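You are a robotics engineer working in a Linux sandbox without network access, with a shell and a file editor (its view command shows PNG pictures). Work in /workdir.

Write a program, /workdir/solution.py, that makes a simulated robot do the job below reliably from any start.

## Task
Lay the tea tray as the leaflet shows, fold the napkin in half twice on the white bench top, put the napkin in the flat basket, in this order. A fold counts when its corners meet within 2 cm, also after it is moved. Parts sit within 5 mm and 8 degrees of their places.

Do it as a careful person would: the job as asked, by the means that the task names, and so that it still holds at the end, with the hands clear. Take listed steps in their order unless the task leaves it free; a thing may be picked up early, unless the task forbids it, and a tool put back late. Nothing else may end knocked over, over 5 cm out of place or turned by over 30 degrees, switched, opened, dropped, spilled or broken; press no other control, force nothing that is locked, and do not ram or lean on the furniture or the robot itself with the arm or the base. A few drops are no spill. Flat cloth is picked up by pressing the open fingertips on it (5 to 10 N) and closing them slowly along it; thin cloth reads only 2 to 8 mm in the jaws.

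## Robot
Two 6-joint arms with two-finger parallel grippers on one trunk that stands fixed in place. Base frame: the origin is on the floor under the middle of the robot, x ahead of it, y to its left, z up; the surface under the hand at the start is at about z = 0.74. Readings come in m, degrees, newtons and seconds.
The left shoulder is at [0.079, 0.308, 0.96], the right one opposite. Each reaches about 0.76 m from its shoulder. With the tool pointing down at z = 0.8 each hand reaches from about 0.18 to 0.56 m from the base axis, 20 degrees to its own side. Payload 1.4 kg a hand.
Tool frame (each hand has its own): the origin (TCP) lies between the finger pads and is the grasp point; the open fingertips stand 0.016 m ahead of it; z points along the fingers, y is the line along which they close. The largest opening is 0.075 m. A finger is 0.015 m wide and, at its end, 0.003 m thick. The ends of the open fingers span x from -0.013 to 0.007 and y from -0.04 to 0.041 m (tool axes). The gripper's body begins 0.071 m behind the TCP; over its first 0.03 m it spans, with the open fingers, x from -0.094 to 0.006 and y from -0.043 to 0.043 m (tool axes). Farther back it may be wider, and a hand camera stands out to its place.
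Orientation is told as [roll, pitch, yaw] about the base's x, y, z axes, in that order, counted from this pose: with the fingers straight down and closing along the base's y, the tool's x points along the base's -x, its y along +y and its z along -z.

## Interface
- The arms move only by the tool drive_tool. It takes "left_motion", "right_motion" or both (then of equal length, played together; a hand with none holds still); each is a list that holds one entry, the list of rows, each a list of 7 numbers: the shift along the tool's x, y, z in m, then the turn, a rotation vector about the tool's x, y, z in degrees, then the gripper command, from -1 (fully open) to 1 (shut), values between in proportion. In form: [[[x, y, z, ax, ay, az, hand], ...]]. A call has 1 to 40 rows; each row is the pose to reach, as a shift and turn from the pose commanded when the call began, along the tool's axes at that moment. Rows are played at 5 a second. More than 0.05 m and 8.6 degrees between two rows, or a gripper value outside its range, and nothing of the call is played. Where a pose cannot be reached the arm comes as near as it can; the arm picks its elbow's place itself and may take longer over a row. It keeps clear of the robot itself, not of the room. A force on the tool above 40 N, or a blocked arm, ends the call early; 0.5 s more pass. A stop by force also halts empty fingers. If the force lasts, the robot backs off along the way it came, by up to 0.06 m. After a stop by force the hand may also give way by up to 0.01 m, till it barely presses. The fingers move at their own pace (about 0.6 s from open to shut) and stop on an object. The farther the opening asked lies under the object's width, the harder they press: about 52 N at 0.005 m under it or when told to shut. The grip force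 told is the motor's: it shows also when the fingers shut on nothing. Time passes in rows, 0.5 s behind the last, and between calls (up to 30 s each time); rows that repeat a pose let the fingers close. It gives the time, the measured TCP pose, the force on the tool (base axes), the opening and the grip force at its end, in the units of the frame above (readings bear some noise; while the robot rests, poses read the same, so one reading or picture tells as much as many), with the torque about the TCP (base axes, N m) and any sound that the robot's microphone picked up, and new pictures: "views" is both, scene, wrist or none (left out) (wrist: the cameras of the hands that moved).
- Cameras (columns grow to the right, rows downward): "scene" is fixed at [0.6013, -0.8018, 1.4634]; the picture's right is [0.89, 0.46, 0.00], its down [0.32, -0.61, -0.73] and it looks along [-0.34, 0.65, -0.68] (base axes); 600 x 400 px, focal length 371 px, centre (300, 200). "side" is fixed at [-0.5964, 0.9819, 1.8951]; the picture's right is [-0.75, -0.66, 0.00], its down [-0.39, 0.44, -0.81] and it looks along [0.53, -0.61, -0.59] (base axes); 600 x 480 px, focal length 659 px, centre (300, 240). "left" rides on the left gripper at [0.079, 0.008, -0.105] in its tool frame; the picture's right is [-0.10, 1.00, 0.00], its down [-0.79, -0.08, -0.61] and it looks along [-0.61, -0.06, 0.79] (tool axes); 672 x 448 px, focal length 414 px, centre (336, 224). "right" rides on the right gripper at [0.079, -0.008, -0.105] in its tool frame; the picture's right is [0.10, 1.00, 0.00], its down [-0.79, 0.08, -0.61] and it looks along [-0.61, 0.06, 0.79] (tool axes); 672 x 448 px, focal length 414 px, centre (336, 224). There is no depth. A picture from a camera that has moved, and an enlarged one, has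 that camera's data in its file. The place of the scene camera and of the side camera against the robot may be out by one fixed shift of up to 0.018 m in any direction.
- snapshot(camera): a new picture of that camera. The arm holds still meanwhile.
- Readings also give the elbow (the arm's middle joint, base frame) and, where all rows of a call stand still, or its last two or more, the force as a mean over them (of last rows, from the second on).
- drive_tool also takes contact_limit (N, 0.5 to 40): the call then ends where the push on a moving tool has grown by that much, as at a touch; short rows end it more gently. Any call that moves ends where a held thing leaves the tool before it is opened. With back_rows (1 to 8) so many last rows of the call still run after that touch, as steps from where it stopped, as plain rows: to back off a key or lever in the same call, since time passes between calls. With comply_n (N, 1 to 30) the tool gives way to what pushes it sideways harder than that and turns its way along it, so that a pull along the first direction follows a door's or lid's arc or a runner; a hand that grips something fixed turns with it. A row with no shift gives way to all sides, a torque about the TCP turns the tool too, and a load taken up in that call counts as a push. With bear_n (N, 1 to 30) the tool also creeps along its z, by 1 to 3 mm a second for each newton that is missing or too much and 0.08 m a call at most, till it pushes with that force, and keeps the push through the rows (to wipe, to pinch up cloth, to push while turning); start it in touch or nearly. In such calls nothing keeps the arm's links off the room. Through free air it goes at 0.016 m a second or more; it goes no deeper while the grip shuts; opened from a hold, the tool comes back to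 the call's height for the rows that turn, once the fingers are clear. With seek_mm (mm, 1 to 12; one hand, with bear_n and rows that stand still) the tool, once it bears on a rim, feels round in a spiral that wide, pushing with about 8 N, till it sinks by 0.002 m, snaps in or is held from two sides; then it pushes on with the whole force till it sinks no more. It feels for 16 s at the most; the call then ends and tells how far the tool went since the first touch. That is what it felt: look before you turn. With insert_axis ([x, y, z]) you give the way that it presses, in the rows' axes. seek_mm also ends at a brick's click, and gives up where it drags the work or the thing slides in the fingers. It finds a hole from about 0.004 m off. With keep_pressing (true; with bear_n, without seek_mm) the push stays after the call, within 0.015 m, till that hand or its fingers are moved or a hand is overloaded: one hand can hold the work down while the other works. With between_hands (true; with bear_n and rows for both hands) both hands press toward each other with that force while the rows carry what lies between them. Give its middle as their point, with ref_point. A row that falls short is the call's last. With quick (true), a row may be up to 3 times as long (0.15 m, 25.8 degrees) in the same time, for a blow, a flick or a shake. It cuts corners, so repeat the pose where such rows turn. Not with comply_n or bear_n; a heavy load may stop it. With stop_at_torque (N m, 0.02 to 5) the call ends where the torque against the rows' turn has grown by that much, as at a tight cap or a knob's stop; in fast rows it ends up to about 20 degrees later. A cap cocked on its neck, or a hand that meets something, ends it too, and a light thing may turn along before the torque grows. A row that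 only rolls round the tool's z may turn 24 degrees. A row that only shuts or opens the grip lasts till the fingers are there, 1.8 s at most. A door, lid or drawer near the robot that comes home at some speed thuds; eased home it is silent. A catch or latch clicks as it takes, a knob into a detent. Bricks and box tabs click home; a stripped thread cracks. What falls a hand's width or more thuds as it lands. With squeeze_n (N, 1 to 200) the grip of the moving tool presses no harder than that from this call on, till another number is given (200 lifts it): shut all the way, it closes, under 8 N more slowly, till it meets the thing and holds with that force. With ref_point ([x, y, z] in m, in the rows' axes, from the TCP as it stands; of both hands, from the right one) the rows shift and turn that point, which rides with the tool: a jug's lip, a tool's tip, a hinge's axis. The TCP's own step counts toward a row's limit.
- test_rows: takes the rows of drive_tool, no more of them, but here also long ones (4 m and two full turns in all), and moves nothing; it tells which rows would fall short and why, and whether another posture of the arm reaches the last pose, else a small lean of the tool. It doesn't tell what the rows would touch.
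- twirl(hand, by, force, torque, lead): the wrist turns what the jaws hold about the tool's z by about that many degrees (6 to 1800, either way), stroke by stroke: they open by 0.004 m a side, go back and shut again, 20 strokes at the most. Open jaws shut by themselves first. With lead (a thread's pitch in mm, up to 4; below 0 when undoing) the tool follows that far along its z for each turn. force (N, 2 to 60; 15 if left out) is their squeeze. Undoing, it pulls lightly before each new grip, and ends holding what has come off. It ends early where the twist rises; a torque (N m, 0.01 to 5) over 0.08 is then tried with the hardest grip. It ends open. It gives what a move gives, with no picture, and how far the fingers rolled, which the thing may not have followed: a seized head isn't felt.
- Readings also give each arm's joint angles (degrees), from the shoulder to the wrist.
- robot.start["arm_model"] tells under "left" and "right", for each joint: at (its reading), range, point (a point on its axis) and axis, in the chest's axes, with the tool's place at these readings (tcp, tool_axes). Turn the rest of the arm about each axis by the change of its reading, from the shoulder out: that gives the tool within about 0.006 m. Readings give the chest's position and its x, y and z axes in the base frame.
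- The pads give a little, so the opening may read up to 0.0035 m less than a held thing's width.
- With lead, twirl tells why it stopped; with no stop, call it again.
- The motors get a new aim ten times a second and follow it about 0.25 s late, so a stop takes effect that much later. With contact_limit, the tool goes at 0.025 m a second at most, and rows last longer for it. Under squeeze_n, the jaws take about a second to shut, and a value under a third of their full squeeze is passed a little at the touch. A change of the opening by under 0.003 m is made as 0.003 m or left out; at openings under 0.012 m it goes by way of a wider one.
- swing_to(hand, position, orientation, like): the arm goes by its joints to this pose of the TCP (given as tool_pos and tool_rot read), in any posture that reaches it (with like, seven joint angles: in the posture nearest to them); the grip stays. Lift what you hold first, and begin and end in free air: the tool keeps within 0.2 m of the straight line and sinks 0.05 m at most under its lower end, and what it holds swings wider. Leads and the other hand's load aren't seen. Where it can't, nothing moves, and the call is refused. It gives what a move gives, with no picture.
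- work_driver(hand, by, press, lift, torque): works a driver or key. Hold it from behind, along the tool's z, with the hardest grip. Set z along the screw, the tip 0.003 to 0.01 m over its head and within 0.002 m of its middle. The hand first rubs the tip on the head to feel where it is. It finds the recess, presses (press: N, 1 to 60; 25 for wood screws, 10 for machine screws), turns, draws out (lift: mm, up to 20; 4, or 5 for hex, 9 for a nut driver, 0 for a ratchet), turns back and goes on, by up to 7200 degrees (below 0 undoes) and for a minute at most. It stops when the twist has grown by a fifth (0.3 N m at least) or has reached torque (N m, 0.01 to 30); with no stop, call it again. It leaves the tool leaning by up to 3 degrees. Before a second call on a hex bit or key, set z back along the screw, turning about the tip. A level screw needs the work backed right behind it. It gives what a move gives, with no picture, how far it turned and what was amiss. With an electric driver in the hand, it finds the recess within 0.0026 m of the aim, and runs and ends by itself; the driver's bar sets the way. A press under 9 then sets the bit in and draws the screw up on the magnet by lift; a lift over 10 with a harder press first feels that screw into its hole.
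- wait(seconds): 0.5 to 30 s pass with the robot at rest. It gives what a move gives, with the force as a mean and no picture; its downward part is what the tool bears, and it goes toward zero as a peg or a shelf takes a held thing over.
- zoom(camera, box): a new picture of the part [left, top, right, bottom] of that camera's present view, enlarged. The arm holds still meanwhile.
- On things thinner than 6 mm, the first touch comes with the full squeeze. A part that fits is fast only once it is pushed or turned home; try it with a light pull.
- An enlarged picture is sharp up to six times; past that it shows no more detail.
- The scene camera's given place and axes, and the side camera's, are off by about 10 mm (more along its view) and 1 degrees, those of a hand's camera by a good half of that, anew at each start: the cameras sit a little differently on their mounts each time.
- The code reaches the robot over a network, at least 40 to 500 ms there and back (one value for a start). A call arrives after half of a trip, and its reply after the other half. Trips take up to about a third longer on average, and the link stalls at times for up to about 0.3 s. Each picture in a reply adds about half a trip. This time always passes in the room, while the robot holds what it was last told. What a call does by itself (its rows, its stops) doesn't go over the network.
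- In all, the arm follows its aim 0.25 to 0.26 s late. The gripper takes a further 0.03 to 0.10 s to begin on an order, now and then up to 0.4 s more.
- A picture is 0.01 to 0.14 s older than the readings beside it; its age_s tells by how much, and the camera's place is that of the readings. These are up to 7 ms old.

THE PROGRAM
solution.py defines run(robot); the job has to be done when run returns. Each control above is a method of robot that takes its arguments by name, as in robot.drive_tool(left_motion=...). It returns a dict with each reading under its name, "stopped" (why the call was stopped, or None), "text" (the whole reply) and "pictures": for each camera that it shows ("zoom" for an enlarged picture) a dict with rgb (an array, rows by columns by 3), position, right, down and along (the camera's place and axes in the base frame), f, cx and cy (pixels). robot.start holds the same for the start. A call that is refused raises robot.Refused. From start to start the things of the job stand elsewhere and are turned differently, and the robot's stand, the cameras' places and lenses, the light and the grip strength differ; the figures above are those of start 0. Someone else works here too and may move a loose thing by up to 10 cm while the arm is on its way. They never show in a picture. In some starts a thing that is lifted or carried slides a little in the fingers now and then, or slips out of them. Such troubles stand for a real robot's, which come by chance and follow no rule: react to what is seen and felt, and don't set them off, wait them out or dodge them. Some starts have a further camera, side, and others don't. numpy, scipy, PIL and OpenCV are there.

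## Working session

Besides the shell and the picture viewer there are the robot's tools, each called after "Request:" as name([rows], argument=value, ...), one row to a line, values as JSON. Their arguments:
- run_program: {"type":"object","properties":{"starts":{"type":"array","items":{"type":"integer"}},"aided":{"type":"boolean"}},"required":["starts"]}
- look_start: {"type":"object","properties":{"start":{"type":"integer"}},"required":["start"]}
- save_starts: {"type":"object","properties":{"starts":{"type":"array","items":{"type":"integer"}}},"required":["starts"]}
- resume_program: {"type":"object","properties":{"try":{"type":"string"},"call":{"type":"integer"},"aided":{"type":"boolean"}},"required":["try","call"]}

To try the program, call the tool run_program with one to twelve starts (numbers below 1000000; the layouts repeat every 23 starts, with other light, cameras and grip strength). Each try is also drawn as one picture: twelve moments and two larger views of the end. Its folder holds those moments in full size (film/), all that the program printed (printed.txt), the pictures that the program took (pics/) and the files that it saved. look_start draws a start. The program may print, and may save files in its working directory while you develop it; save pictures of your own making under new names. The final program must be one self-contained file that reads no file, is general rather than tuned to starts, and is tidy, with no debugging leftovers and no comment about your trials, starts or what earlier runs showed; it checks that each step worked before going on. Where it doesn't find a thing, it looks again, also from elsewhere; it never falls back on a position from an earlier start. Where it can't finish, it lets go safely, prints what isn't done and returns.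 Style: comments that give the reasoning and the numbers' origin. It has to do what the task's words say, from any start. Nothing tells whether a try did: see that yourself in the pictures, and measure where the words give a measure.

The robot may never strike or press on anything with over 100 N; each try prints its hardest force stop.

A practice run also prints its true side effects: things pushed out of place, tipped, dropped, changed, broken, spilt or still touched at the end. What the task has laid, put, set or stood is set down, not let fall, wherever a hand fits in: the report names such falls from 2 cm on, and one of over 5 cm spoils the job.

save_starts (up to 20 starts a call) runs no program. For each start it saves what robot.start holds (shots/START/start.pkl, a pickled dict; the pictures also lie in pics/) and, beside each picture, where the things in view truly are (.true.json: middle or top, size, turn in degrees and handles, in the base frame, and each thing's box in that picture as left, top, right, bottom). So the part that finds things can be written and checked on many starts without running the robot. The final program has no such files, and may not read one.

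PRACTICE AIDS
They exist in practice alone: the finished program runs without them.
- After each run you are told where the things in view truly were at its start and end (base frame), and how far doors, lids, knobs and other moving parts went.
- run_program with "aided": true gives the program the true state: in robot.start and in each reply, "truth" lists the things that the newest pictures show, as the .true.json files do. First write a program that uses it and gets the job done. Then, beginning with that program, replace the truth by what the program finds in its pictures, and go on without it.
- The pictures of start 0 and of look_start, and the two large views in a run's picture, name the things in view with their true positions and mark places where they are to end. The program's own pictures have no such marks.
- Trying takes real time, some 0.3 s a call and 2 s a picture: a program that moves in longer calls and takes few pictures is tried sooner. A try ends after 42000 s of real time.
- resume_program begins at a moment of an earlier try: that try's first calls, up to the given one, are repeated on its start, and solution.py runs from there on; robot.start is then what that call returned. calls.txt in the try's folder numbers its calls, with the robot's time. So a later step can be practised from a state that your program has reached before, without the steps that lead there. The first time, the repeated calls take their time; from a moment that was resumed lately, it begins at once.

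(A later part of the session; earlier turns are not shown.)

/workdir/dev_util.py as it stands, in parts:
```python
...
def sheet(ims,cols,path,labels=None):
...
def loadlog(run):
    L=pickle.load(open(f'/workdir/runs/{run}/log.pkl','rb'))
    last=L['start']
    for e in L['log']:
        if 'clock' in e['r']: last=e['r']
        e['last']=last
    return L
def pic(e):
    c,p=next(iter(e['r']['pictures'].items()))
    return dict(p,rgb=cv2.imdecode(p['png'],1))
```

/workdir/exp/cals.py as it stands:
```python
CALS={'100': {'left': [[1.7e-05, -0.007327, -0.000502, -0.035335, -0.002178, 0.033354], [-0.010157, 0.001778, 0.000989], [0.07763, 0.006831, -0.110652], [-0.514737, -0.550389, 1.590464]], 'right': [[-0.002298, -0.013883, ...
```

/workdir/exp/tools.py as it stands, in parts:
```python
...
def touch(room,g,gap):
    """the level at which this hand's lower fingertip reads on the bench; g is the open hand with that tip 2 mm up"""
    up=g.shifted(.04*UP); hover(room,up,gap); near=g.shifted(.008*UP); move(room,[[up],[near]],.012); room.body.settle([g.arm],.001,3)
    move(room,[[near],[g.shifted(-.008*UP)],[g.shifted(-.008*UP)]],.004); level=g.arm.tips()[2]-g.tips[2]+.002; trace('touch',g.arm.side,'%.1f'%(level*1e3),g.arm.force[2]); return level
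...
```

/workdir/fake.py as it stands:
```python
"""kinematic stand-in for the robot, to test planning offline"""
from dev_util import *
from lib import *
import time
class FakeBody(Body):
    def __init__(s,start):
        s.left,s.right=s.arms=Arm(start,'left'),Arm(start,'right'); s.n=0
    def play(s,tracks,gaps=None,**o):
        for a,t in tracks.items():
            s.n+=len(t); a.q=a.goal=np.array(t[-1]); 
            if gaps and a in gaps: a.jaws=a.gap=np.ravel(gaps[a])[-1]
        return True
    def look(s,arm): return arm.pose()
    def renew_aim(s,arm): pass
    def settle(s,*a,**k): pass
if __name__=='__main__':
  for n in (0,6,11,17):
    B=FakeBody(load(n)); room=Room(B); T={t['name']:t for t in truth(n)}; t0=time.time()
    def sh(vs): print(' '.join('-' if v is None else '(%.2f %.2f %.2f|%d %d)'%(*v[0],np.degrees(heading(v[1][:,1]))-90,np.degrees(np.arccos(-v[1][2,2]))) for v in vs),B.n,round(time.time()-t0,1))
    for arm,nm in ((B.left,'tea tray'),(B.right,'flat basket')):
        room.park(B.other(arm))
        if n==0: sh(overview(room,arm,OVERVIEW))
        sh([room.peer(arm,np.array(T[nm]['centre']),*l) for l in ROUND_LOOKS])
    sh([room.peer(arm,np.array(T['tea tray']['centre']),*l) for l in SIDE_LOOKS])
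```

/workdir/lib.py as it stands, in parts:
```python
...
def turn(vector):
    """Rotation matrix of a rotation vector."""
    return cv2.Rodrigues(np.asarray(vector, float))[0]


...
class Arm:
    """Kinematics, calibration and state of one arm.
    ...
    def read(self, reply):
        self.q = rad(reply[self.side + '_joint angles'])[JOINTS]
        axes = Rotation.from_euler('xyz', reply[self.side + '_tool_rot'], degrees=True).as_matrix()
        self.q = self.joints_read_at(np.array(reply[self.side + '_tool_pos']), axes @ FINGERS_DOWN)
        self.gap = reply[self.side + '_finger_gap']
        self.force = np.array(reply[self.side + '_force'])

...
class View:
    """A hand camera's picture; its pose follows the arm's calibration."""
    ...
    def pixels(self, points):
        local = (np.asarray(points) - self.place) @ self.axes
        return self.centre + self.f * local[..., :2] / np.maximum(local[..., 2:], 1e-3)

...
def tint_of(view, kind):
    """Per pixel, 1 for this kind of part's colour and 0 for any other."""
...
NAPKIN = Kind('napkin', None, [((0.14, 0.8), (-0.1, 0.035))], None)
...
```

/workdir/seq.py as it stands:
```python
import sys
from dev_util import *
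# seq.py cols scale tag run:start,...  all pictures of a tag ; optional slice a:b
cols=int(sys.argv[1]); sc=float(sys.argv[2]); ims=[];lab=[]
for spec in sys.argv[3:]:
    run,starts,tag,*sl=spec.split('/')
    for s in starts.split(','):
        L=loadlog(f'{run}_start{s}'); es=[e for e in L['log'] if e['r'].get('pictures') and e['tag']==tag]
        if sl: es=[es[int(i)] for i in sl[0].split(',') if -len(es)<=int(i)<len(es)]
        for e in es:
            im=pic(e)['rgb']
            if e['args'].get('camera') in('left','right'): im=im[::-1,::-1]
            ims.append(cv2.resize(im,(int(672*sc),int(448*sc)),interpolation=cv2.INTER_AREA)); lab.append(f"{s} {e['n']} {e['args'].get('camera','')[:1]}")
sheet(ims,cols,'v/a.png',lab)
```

```bash
cd /workdir && python3 t66.py all 2>&1 | cut -c1-150 | awk 'NR<=14 || /gap 0.0/ || NR>100' | head -60; sed -n 1,32p exp/w.py | grep -n -A14 "def carry" | cut -c1-330; grep -h -E "LIFT|rim |laid |BASKET|PACKET|wiped" runs/033_start*/trace.txt | cut -c1-120 | head -40
```

```text
037 6    l roll free -0.3 press  0.1 shut -0.5 | x  4.0  1.3 | F  8.8  9.1 T -0.27 | gap 1.6 | in  26  22 | laid  -13 | tilt 0 z 0.2
036 19   r roll free -0.2 press -0.0 shut -0.5 | x -4.2 -6.7 | F  8.2  9.1 T -0.23 | gap 1.8 | in  21  26 | laid   -7 | tilt 15 z 0.8
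036 100  l roll free -0.2 press  0.2 shut -0.4 | x  4.4  2.2 | F  8.4  8.8 T -0.18 | gap 2.2 | in  26  22 | laid   -5 | tilt 0 z 0.4
033 104  l roll free  0.0 press -0.6 shut -0.5 | x  0.3  0.4 | F 10.0 11.1 T -0.15 | gap 2.0 | in  27  24 | laid   -5 | tilt 7 z 2.4
035 109  l roll free  0.4 press  0.1 shut -0.3 | x  1.9 -0.1 | F 10.2 11.0 T -0.25 | gap 1.9 | in  27  26 | laid   -5 | tilt 8 z 2.5
036 109  l roll free  0.1 press  0.4 shut -0.3 | x  3.1 -0.1 | F 10.5 10.5 T -0.24 | gap 2.2 | in  22  24 | laid   -4 | tilt 32 z 4.0
033 108  l roll free  0.1 press  0.1 shut -0.4 | x  1.9 -0.3 | F  8.5  9.4 T -0.30 | gap 1.9 | in  24  26 | laid   -4 | tilt 0 z 0.8
033 111  l roll free  0.2 press -0.1 shut -0.8 | x  3.8  1.0 | F 10.7 10.3 T -0.35 | gap 2.6 | in  28  23 | laid   -4 | tilt 8 z 2.2
033 100  r roll free -0.1 press -0.3 shut -0.2 | x -5.0 -5.6 | F 10.8 11.3 T -0.31 | gap 2.0 | in  16  27 | laid   -4 | tilt 0 z -3.4
036 108  l roll free -0.0 press -0.1 shut -0.3 | x  1.5 -0.0 | F  9.0  8.6 T -0.25 | gap 1.9 | in  24  26 | laid   -4 | tilt 0 z 0.4
030 108  l roll free  0.1 press  0.2 shut -0.5 | x  1.6 -0.8 | F  9.2  9.1 T -0.24 | gap 1.9 | in  25  26 | laid   -4 | tilt 0 z 0.6
035 104  l roll free -0.2 press -0.2 shut -0.5 | x  1.9  1.0 | F  9.5 10.5 T -0.25 | gap 2.0 | in  25  25 | laid   -3 | tilt 0 z 1.6
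036 11   l roll free  0.1 press -0.3 shut -0.4 | x  0.3 -0.1 | F 10.1  9.7 T -0.23 | gap 1.8 | in  23  28 | laid   -3 | tilt 0 z 0.4
036 104  l roll free  0.0 press -0.2 shut -0.6 | x  1.3  0.1 | F 10.3 10.5 T -0.23 | gap 2.0 | in  27  25 | laid   -3 | tilt 7 z 2.4
033 103  r roll free  0.1 press -0.1 shut -0.2 | x -3.7 -4.8 | F  8.6  9.3 T -0.21 | gap 2.0 | in  19  26 | laid    7 | tilt 0 z -3.9
030 108  r roll free  0.0 press  0.0 shut -0.6 | x -3.6 -5.9 | F 10.7 13.2 T -0.30 | gap 2.0 | in  25  22 | laid    7 | tilt 8 z 0.1
033 108  r roll free  0.0 press  0.0 shut -0.4 | x -3.7 -5.5 | F  9.9  9.0 T -0.27 | gap 2.0 | in  25  22 | laid    8 | tilt 8 z 0.6
033 11   r roll free -0.0 press -0.2 shut -0.5 | x -4.5 -6.0 | F  9.7 11.3 T -0.29 | gap 1.8 | in  24  22 | laid    8 | tilt 0 z -1.7
030 0    r roll free -0.3 press -0.2 shut -0.6 | x -4.2 -6.1 | F  9.7 11.9 T -0.24 | gap 1.8 | in  20  25 | laid    8 | tilt 8 z 0.5
035 103  r roll free -0.2 press -0.3 shut  0.1 | x -5.5 -3.5 | F  9.7 10.9 T -0.02 | gap 2.0 | in  21  26 | laid    9 | tilt 15 z -2.1
034 102  l roll free -0.1 press -0.1 shut -0.3 | x  3.6  1.6 | F  9.6  9.9 T -0.31 | gap 1.8 | in  26  24 | laid    9 | tilt 0 z 1.7
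037 104  r roll free  0.0 press  0.1 shut  0.0 | x -2.0 -3.5 | F  9.9 10.4 T -0.44 | gap 1.8 | in  21  26 | laid    9 | tilt 8 z -1.6
036 102  l roll free  0.2 press  0.0 shut -0.4 | x  3.7  1.4 | F 11.0 11.0 T -0.33 | gap 1.8 | in  26  24 | laid    9 | tilt 0 z 1.7
036 102  r roll free -0.1 press  0.3 shut -0.4 | x -1.6 -5.3 | F  9.9  9.7 T -0.24 | gap 1.8 | in  23  23 | laid    9 | tilt 8 z -0.8
033 103  l roll free -0.1 press  0.0 shut -0.5 | x  2.6  0.7 | F  8.4  8.6 T -0.18 | gap 2.0 | in  29  22 | laid    9 | tilt 8 z 1.8
033 101  l roll free -0.1 press  0.4 shut  0.7 | x  2.6  4.3 | F  9.2 10.0 T -0.06 | gap 1.8 | in  30  16 | laid   10 | tilt 24 z 3.1
037 104  l roll free -0.5 press -0.1 shut -0.5 | x  3.4  2.0 | F  9.8  9.6 T -0.24 | gap 2.0 | in  27  24 | laid   10 | tilt 0 z 1.5
034 102  r roll free -0.3 press  0.1 shut -0.4 | x -3.5 -5.8 | F 10.5 11.2 T -0.33 | gap 1.8 | in  23  22 | laid   11 | tilt 8 z -0.9
037 101  r roll free -0.3 press  0.1 shut  0.0 | x -4.7 -5.3 | F 10.0 10.9 T -0.22 | gap 1.8 | in  19  22 | laid   11 | tilt 0 z -4.2
034 11   r roll free  0.2 press -0.0 shut -0.5 | x -4.4 -5.8 | F 10.8 11.1 T -0.42 | gap 1.8 | in  24  22 | laid   11 | tilt 0 z -1.5
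036 104  r roll free -0.2 press  0.1 shut -0.1 | x -2.7 -4.2 | F 10.0 11.3 T -0.44 | gap 2.0 | in  19  28 | laid   11 | tilt 0 z -2.3
035 102  r roll free -0.1 press -0.1 shut -0.4 | x -2.8 -4.9 | F 10.9  9.0 T -0.27 | gap 1.8 | in  24  22 | laid   12 | tilt 16 z 0.1
037 100  l roll free -0.1 press -0.4 shut -0.4 | x  1.7  1.5 | F  8.1  8.9 T -0.18 | gap 2.0 | in  26  30 | laid   13 | tilt 0 z -0.0
034 103  l roll free  0.0 press  0.1 shut -0.5 | x  3.3 -0.4 | F 10.8 10.9 T -0.22 | gap 2.0 | in  27  22 | laid   14 | tilt 8 z 1.5
033 102  r roll free -0.6 press -0.5 shut -0.7 | x -5.3 -5.8 | F 11.4 12.0 T -0.07 | gap 1.8 | in  22  22 | laid   15 | tilt 0 z -2.3
034 103  r roll free  0.3 press -0.5 shut -0.2 | x -5.2 -4.2 | F 10.1 10.7 T -0.02 | gap 2.0 | in  19  26 | laid   21 | tilt 0 z -4.1
035 108  r roll free -0.1 press -0.4 shut -0.6 | x -2.8 -3.9 | F  9.9 10.2 T -0.07 | gap 1.9 | in  27  20 | laid   22 | tilt 7 z 0.0
030 15   r roll free -0.1 press -0.1 shut -0.6 | x -3.5 -6.6 | F  8.7  9.7 T -0.26 | gap 1.7 | in  19  25 | laid   23 | tilt 0 z -3.6
035 2    l roll free  0.0 press  0.0 shut -0.7 | x  2.1 -0.8 | F 10.5 11.1 T -0.23 | gap 1.8 | in  61  26 | laid   24 | tilt 0 z 0.4
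036 103  r roll free  0.0 press -0.2 shut  0.0 | x -3.3 -2.6 | F 10.8 11.7 T -0.25 | gap 2.0 | in  20  24 | laid   29 | tilt 16 z -2.1
033 100  l roll free -0.0 press -0.1 shut -0.6 | x  2.2  0.1 | F 10.1  9.8 T -0.23 | gap 2.0 | in  29  23 | laid   30 | tilt 7 z 1.3
030 100  l roll free  0.3 press -0.2 shut -0.4 | x  2.2  1.3 | F  8.4  8.7 T -0.22 | gap 2.0 | in  28  21 | laid   33 | tilt 7 z 1.2
036 14   r roll free -0.4 press -0.5 shut -0.2 | x -5.9 -4.8 | F  9.8  9.2 T -0.07 | gap 2.0 | in  36  43 | laid   38 | tilt 16 z 0.7
030 8    r roll free  0.2 press -0.0 shut -0.0 | x -3.5 -4.1 | F 10.2  9.6 T -0.29 | gap 1.7 | in  16  30 | laid   74 | tilt 8 z -1.0
037 100  r roll free -0.1 press  0.4 shut -0.0 | x -2.9 -6.0 | F  8.5  9.2 T -0.28 | gap 0.0 | in  18   3 | laid  217 | tilt 8 z -2.2
037 2    l roll free -0.3 press  0.3 shut -0.8 | x  4.0 -1.0 | F  8.1  9.4 T -0.15 | gap 0.0 | in  20 -15 | laid  232 | tilt 0 z 0.8
132 111
[-0.04 -0.08 -0.35 -0.72 -2.01  9.83 10.07 -0.25  1.96 24.49 24.71  2.39  6.73  0.27]
[0.18 0.22 0.29 3.39 3.26 0.87 1.08 0.09 0.35 4.27 2.31 4.35 6.71 2.13]
18:def carry(robot,room,s,high):
19-    H=room.body.right; f=flap_of(s); u,v=f.u,f.v; C=nap(robot); d=lambda g:np.degrees(g[3:]).round().astype(int)
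20-    N=at_height(C.mean(0),BENCH); k=room.basket; way=min(k.yaw+np.arange(-4,5)*np.pi/2,key=lambda t:abs(t-np.pi/2)); w=flat(way); nose=N-.143*u-.072*v
21-    def style(tilt,spin):
22-        g=grip(H,nose+.013*u+.003*UP,s.way+np.pi/2,20,tilt,spin); op=g.shifted(.008*UP); st=[(.048,[op.shifted(-.02*u)]),(.048,[op]),(0.,[g.shifted(.03*UP-.005*u)._replace(lean=rad(l)) for l in (40,30,20)])]
23-        for a,z,leans in((.135,high,(45,35,25)),(.08,high,(45,35,25)),(0,.05,(40,30,20)),(-.05,.04,(30,20,10)),(-.06,.02,(30,20,10))):
24-            st.append((.03*(z<.021),[grip(H,at_height(k.place+a*w,BENCH+z),way,l,tilt,spin) for l in leans]))
25-        return abs(tilt),st
26-    st=plan(room,[[style(t,90) for t in (0,-10,-20,10)]])
27-    if not st: raise Trouble('no carry %s'%WHY[-8:])
28-    a,lv=tube_grip(room,st[0][0],st[1][0],.048); st=[[g.shifted(lv*UP)] for g, in st]
29-    def say(label):
30-        C=nap(robot); R=about_z(way-np.pi/2); trace(label,*[np.round((C[i]-C[0])@R*1e3).astype(int) for i in (3,2,1)],'max %d'%(cdist(C,C).max()*1e3),((C[0]-k.place)@R*1e3).round())
31-    move(room,[[a],st[2]],.008); say('LIFT %.1f'%(H.gap*1e3)); picture(robot,'held',nose+.06*u)
32-    move(room,st[2:5],.012); say('rim'); picture(robot,'rim',k.place+.12*w); move(room,st[4:],.012); say('laid'); picture(robot,'laid',k.place)
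62 PACKET bR[289,169,30] tR[310,166,7] bL[298,152,1] tL[283,179,1] 74.9 74.7
77 LIFT 1.6 [24,-21,0] [16,8,2] [19,-24,10] max 33 [175.,444.,1.]
79 rim [26,-17,0] [16,15,4] [23,-23,9] max 38 [65.,197.,1.]
81 laid [25,-14,0] [-11,48,11] [23,-16,1] max 72 [63.,74.,5.]
85 BASKET [25,-14,0] [-12,48,11] [23,-15,1] max 72 [63.,74.,5.]
59 PACKET bR[317,183,6] tR[357,182,6] bL[324,182,1] tL[318,190,1] 75.0 75.0
72 LIFT 1.5 [6,-7,0] [5,32,0] [0,-15,3] max 47 [302.,447.,1.]
74 rim [8,-7,0] [2,32,0] [2,-16,3] max 48 [83.,192.,1.]
76 laid [8,-6,0] [-3,12,23] [4,-14,4] max 33 [65.,77.,5.]
80 BASKET [8,-7,0] [-2,12,18] [4,-14,4] max 30 [65.,77.,5.]
62 PACKET bR[315,163,4] tR[349,155,1] bL[320,154,1] tL[318,162,1] 74.9 74.9
73 LIFT 11.7 [7,-2,0] [-1,28,0] [9,-18,5] max 47 [241.,436.,1.]
75 rim [8,-2,0] [0,28,0] [10,-27,2] max 55 [76.,183.,1.]
77 laid [4,1,1] [-13,17,34] [15,-29,5] max 61 [68.,82.,5.]
81 BASKET [4,1,1] [-13,16,34] [15,-28,6] max 59 [68.,82.,5.]
57 PACKET bR[294,182,12] tR[292,191,11] bL[315,181,1] tL[313,175,2] 74.9 75.1
72 LIFT 0.0 [-6,1,1] [-2,-25,10] [-9,-19,11] max 27 [340.,400.,1.]
74 rim [-6,1,1] [-2,-25,10] [-9,-19,11] max 27 [340.,400.,1.]
76 laid [-6,1,1] [-2,-25,10] [-9,-19,11] max 27 [340.,400.,1.]
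80 BASKET [-6,1,1] [-2,-25,10] [-9,-19,11] max 27 [340.,400.,1.]
62 PACKET bR[294,149,11] tR[321,146,18] bL[300,153,1] tL[296,146,2] 75.0 75.0
77 LIFT 1.6 [-7,-4,1] [-5,22,16] [-3,-11,9] max 33 [238.,436.,1.]
79 rim [-7,-3,1] [-5,30,0] [-5,-11,4] max 41 [87.,168.,1.]
81 laid [-6,-2,1] [-9,25,14] [-3,-9,5] max 35 [83.,64.,5.]
85 BASKET [-6,-2,1] [-9,25,14] [-2,-8,5] max 34 [83.,64.,5.]
63 PACKET bR[309,155,17] tR[352,160,8] bL[329,154,1] tL[322,157,1] 74.9 74.9
77 LIFT 2.1 [4,-5,0] [5,23,0] [-3,-18,16] max 44 [236.,437.,1.]
79 rim [4,-7,0] [2,20,0] [-3,-24,16] max 47 [65.,205.,1.]
81 laid [3,-8,0] [1,18,5] [-4,-24,16] max 43 [68.,76.,5.]
85 BASKET [3,-7,0] [1,19,4] [-4,-22,16] max 43 [68.,75.,5.]
```

```bash
cd /workdir && grep -h -E "CARRY| at " runs/037_start*/trace.txt | cut -c1-100; for s in runs/036_start*; do echo $s; grep -E "PACKET|twist|TWIST|pressed|turn" $s/trace.txt | cut -c1-140; done; grep -n -A12 "def twist" exp/z.py | cut -c1-400; python3 seq.py 4 0.5 037/109/held 037/109/turned 037/109/rim 037/109/basket 033/101,102,103,104,108,111/held 033/101,102,103,104,108,111/basket
```

```text
62 CARRY [0.,0.] [73.,239.,0.]
83 at [-19.,105.,29.]
61 CARRY [0.,0.] [79.,200.,0.]
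61 CARRY [0.,0.] [121.,261.,0.]
85 at [-30.,90.,27.]
66 CARRY [10.,0.] [54.,262.,0.]
90 at [-13.,104.,10.]
66 CARRY [0.,0.] [60.,270.,0.]
90 at [-33.,78.,20.]
57 CARRY [0.,0.] [-15.,280.,0.]
78 at [-60.,80.,7.]
67 CARRY [0.,0.] [76.,196.,0.]
88 at [-17.,77.,22.]
75 CARRY [10.,0.] [-47.,226.,0.]
99 at [23.,368.,2.]
62 CARRY [0.,0.] [46.,278.,0.]
81 at [-26.,97.,38.]
runs/036_start100
runs/036_start102
runs/036_start103
runs/036_start104
runs/036_start108
65 PACKET [-12,-8,-1] [8,-1,0] [1,5,0] [2,5,1] max 21 74.8 15.5
77 TWIST [-11,-10,0] [8,-3,0] [1,6,0] [2,6,1] max 20 74.8 69.8
93 turned [-12,-6,0] [7,0,0] [2,5,0] [2,2,1] max 19 74.8 1.9
runs/036_start109
runs/036_start11
runs/036_start111
runs/036_start14
runs/036_start19
runs/036_start2
runs/036_start8
```

View /workdir/v/a.png

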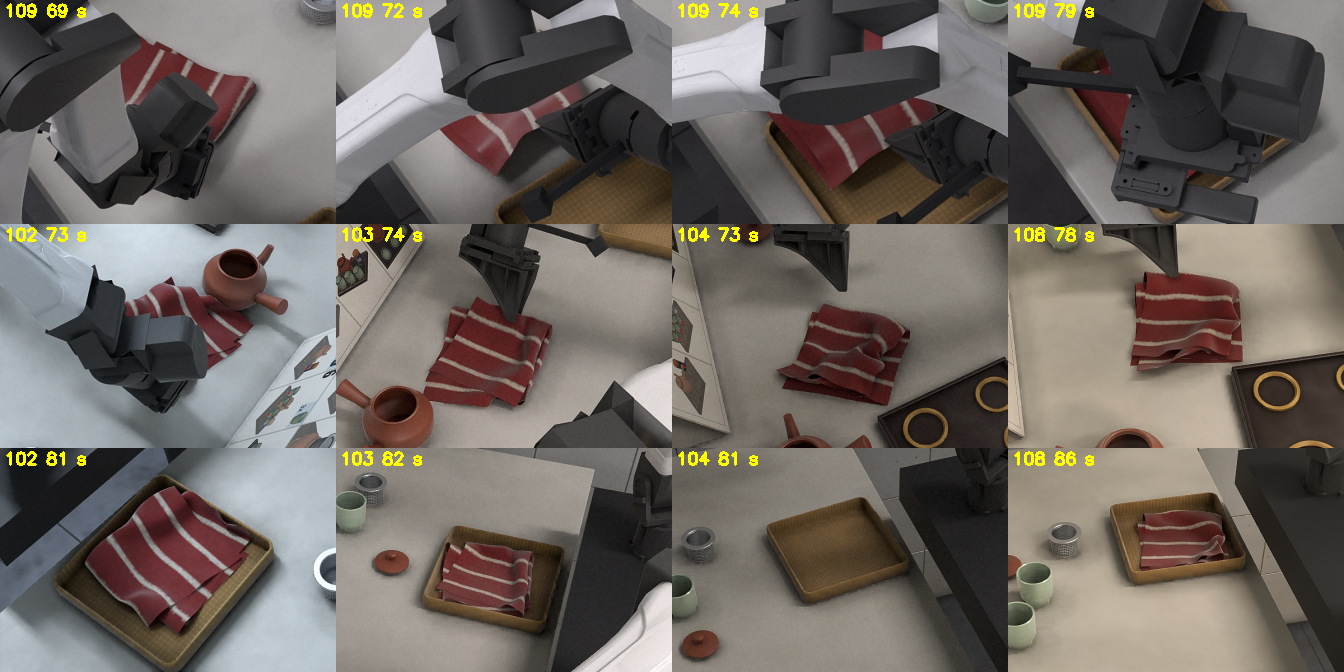

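```bash
cd /workdir && for s in 101 103 104 106 108 109 111 8; do echo "== $s"; grep -E " hang | square | touch \[| apex | aim | mid | down | aimB | low |PACKET" runs/037_start$s/trace.txt | cut -c1-120; done; python3 seq.py 4 0.5 037/104,106,108,109/hang 037/104,106,108,109/apex 037/104,106,108,109/down
```

```text
== 101
43 hang [27,139,37] [16,127,40] [8,152,313] [11,140,318] 2.1 2.1
44 square 12 [34,145,39] [5,124,42] [8,151,313] [10,140,318] 2.1 2.1
46 touch [93,136,1] [81,135,1] [93,152,249] [96,141,254] 2.1 2.1
47 apex [84,149,1] [74,145,3] [198,153,149] [199,141,155] 2.1 2.1
49 aim [19.,-1.]
50 mid [84,149,1] [74,145,3] [137,150,95] [137,139,100] 2.1 2.1
52 down [-2,2,-15] [8,-2,-13] [-4,6,12] [-2,-6,17] max 33 2.1 2.1
55 aimB [-2.,-3.,-14.]
56 low [-3,2,-9] [7,-2,-7] [-3,5,6] [-1,-5,10] max 20 2.1 20.2
60 PACKET [-9,3,-10] [1,0,-7] [5,3,6] [3,-6,10] max 25 75.0 20.2
== 103
42 hang [42,98,27] [32,107,31] [11,155,318] [15,141,319] 2.3 2.0
43 square 23 [42,122,34] [40,125,40] [9,154,325] [13,141,326] 2.3 2.0
45 touch [79,121,1] [73,126,1] [100,153,267] [105,140,268] 2.3 2.0
46 apex [73,126,1] [66,126,2] [204,154,168] [207,140,169] 2.3 2.0
48 aim [10.,-22.]
49 mid [82,128,1] [75,128,2] [117,130,106] [122,116,109] 2.3 2.0
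51 down [-13,1,-17] [-7,2,-16] [12,5,16] [8,-8,18] max 42 2.3 2.0
54 aimB [23.,3.,-16.]
55 low [-4,-3,-10] [3,-2,-10] [3,10,9] [-1,-5,11] max 23 2.3 19.9
59 PACKET [-4,-6,-8] [3,-5,-8] [4,9,5] [-2,2,11] max 21 74.9 19.9
== 104
42 hang [87,134,39] [79,130,48] [14,150,312] [17,147,309] 2.2 1.8
43 square 12 [89,135,43] [80,131,53] [12,149,317] [17,147,313] 2.2 1.8
45 touch [121,115,1] [113,123,1] [102,150,257] [106,148,254] 2.2 1.8
46 apex [102,169,1] [92,167,3] [203,149,156] [207,146,153] 2.2 1.8
48 aim [37.,20.]
49 mid [100,169,1] [91,167,2] [156,169,96] [161,167,93] 2.2 1.8
51 down [0,1,-14] [8,-1,-13] [-2,1,14] [-6,-2,13] max 29 2.0 1.8
54 aimB [-10.,-4.,-14.]
55 low [-4,2,-7] [4,-1,-6] [2,0,8] [-2,-2,7] max 16 2.0 20.3
59 PACKET [-9,2,0] [0,0,0] [10,-2,0] [-2,0,2] max 19 74.9 20.3
== 106
47 hang [60,142,34] [36,133,38] [9,153,310] [13,143,311] 2.0 2.0
48 square 10 [60,140,35] [32,130,38] [9,153,311] [13,143,313] 2.0 2.0
50 touch [91,122,1] [84,124,1] [98,150,256] [103,140,256] 2.0 2.0
51 apex [76,125,1] [70,124,1] [203,151,153] [207,142,155] 2.0 2.0
53 aim [13.,-24.]
54 mid [81,126,1] [73,125,1] [125,126,96] [129,117,97] 2.0 2.0
56 down [-7,3,-14] [0,2,-14] [6,2,13] [1,-7,14] max 30 2.0 2.0
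59 aimB [3.,0.,-14.]
60 low [-6,1,-8] [1,1,-8] [5,4,7] [0,-6,8] max 18 2.0 19.8
64 PACKET [-10,2,-1] [-2,1,-1] [11,2,-1] [1,-5,3] max 20 74.9 19.8
== 108
47 hang [86,129,45] [32,146,49] [11,155,317] [14,145,317] 2.1 2.1
48 square 10 [79,133,43] [29,146,47] [11,155,316] [14,145,316] 2.1 2.1
50 touch [91,139,1] [87,140,1] [99,155,254] [102,145,254] 2.1 2.1
51 apex [78,137,1] [75,136,1] [201,158,155] [204,148,156] 2.1 2.1
53 aim [16.,-12.]
54 mid [78,138,1] [75,136,1] [128,143,94] [131,133,95] 2.1 2.1
56 down [-4,2,-14] [-1,0,-14] [4,4,14] [1,-5,14] max 29 2.1 2.1
59 aimB [4.,-3.,-14.]
60 low [-3,0,-9] [0,-2,-9] [3,6,8] [0,-4,8] max 19 2.1 20.0
64 PACKET [-6,0,-1] [-3,-1,-1] [2,6,1] [7,-5,-1] max 13 75.0 20.0
== 109
38 hang [37,111,25] [19,117,33] [9,152,306] [14,138,314] 1.9 1.9
39 square 19 [22,129,33] [-6,123,40] [9,152,312] [13,137,319] 1.9 1.9
41 touch [78,121,1] [79,130,1] [100,154,254] [103,138,261] 1.9 1.9
42 apex [76,124,1] [74,128,2] [207,154,146] [205,137,152] 1.9 1.9
44 aim [15.,-22.]
45 mid [76,124,1] [74,129,2] [134,131,94] [132,115,101] 1.9 1.9
47 down [0,-1,-15] [2,4,-14] [-3,7,10] [1,-10,17] max 33 1.9 1.9
50 aimB [-6.,-0.,-15.]
51 low [-3,-3,-8] [0,0,-7] [-1,9,3] [4,-6,10] max 19 1.9 20.2
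55 PACKET [-15,1,-2] [-12,5,-1] [20,1,-2] [7,-7,4] max 34 74.9 20.2
== 111
48 hang [49,87,27] [44,98,33] [17,155,311] [20,140,314] 1.9 1.9
49 square 27 [61,123,44] [57,125,51] [12,154,324] [16,138,327] 1.9 1.9
51 touch [120,126,1] [113,132,1] [100,154,262] [103,138,266] 1.9 1.9
52 apex [98,135,1] [82,131,2] [203,155,159] [205,139,164] 1.9 1.9
54 aim [30.,-15.]
55 mid [101,135,1] [85,132,2] [140,138,104] [142,122,109] 1.9 1.9
57 down [-13,4,-17] [2,1,-16] [7,6,15] [5,-11,19] max 43 1.9 1.9
60 aimB [12.,-3.,-16.]
61 low [-9,0,-10] [7,-2,-8] [2,9,8] [0,-7,12] max 24 1.9 20.4
65 PACKET [-14,-2,0] [1,-3,0] [3,11,0] [10,-5,0] max 24 74.4 20.4
== 8
43 hang [37,114,28] [38,121,34] [6,150,318] [10,136,319] 2.2 2.0
44 square 17 [43,126,35] [45,132,42] [5,150,323] [9,134,324] 2.2 2.0
46 touch [77,124,1] [76,131,1] [95,151,263] [99,135,265] 2.2 2.0
47 apex [76,138,1] [73,143,2] [197,152,154] [201,137,156] 2.2 2.0
49 aim [14.,-7.]
50 mid [74,137,1] [72,143,2] [121,141,103] [125,126,105] 2.2 1.7
52 down [-5,0,-16] [-2,6,-15] [6,4,14] [2,-11,16] max 35 2.2 1.7
55 aimB [8.,3.,-15.]
56 low [-2,-3,-9] [0,2,-7] [3,9,8] [-2,-8,10] max 21 2.2 20.4
60 PACKET [-3,-6,-1] [-1,-1,0] [6,8,0] [-2,-2,2] max 16 75.0 20.4
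```

View /workdir/v/a.png

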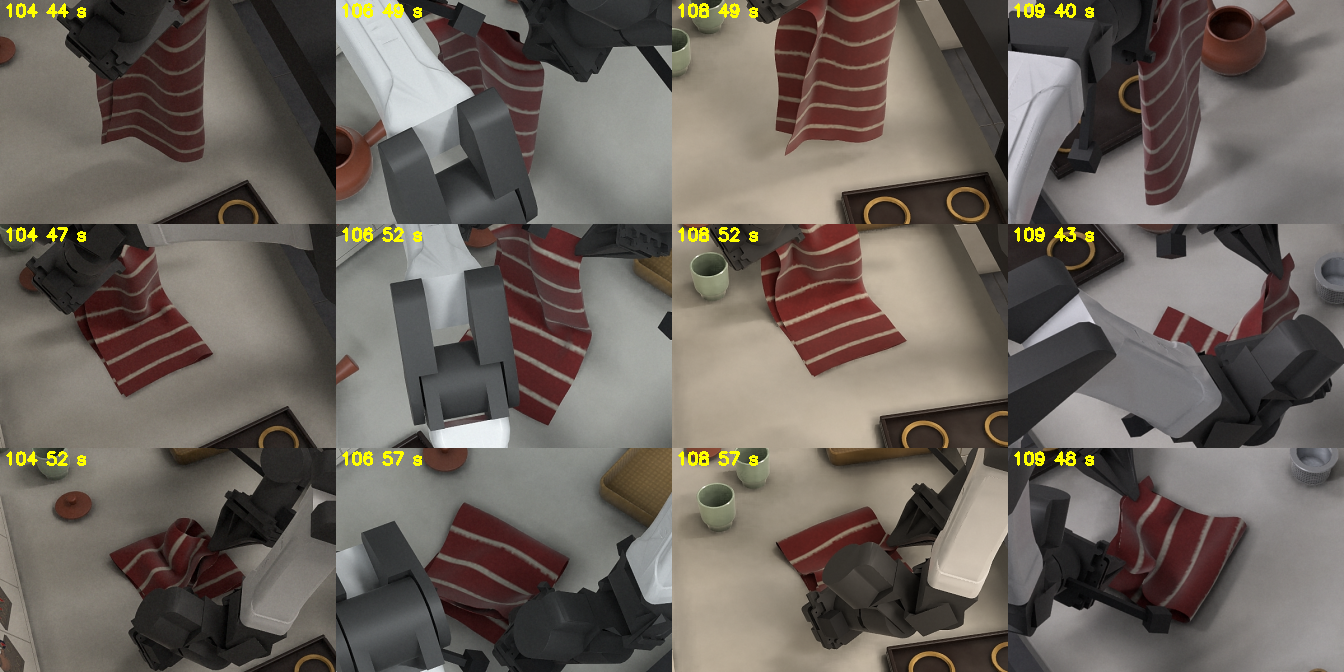

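```bash
cd /workdir
cat > t70.py <<'E'
import sys
from fake import *
exec(open('exp/cals.py').read())
def views(run,n,tag):
    L=loadlog(f'{run}_start{n}'); out=[]
    for e in L['log']:
        if e['tag']==tag and e['call']=='snapshot':
            side=e['args']['camera']; a=Arm(L['start'],side); o,sh,m,r=map(np.array,CALS[n][side]); a.offset,a.shift,a.mount,a.mount_axes=o,sh,m,turn(r); a.read(e['last'])
            C=np.array([t for t in e['last']['truth'] if t['name']=='napkin'][0]['own_corners'])[[2,1,0,3]]; out.append((View(pic(e),a),C))
    return out
if __name__=='__main__':
  ims=[]
  for n in '101 103 104 106 108 109 111 20 6 8'.split():
    for tag,idx in (('enter',[2,3]),('midB',[0,1])):
      for v,C in views('037',n,tag):
        P=v.pixels(C[idx]); c=P.mean(0).astype(int); t=tint_of(v,NAPKIN)*v.clear
        im=v.rgb.copy(); m=(t>.5).astype(np.uint8)
        f=lambda x:cv2.resize(cv2.copyMakeBorder(x,60,60,60,60,0)[c[1]+15:c[1]+105,c[0]+15:c[0]+105],None,fx=3,fy=3,interpolation=cv2.INTER_NEAREST)
        im=f(im); cs=cv2.findContours(f(m),cv2.RETR_LIST,cv2.CHAIN_APPROX_NONE)[0]; cv2.drawContours(im,cs,-1,(0,255,255),1)
        for p,col in zip(P,((255,255,0),(0,255,0))): cv2.circle(im,tuple(((p-c+45)*3).astype(int).tolist()),3,col,-1)
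        ims.append(im)
  sheet(ims[::2]+ims[1::2],5,'v/a.png')
E
python3 t70.py
```

```text
(no output)
```

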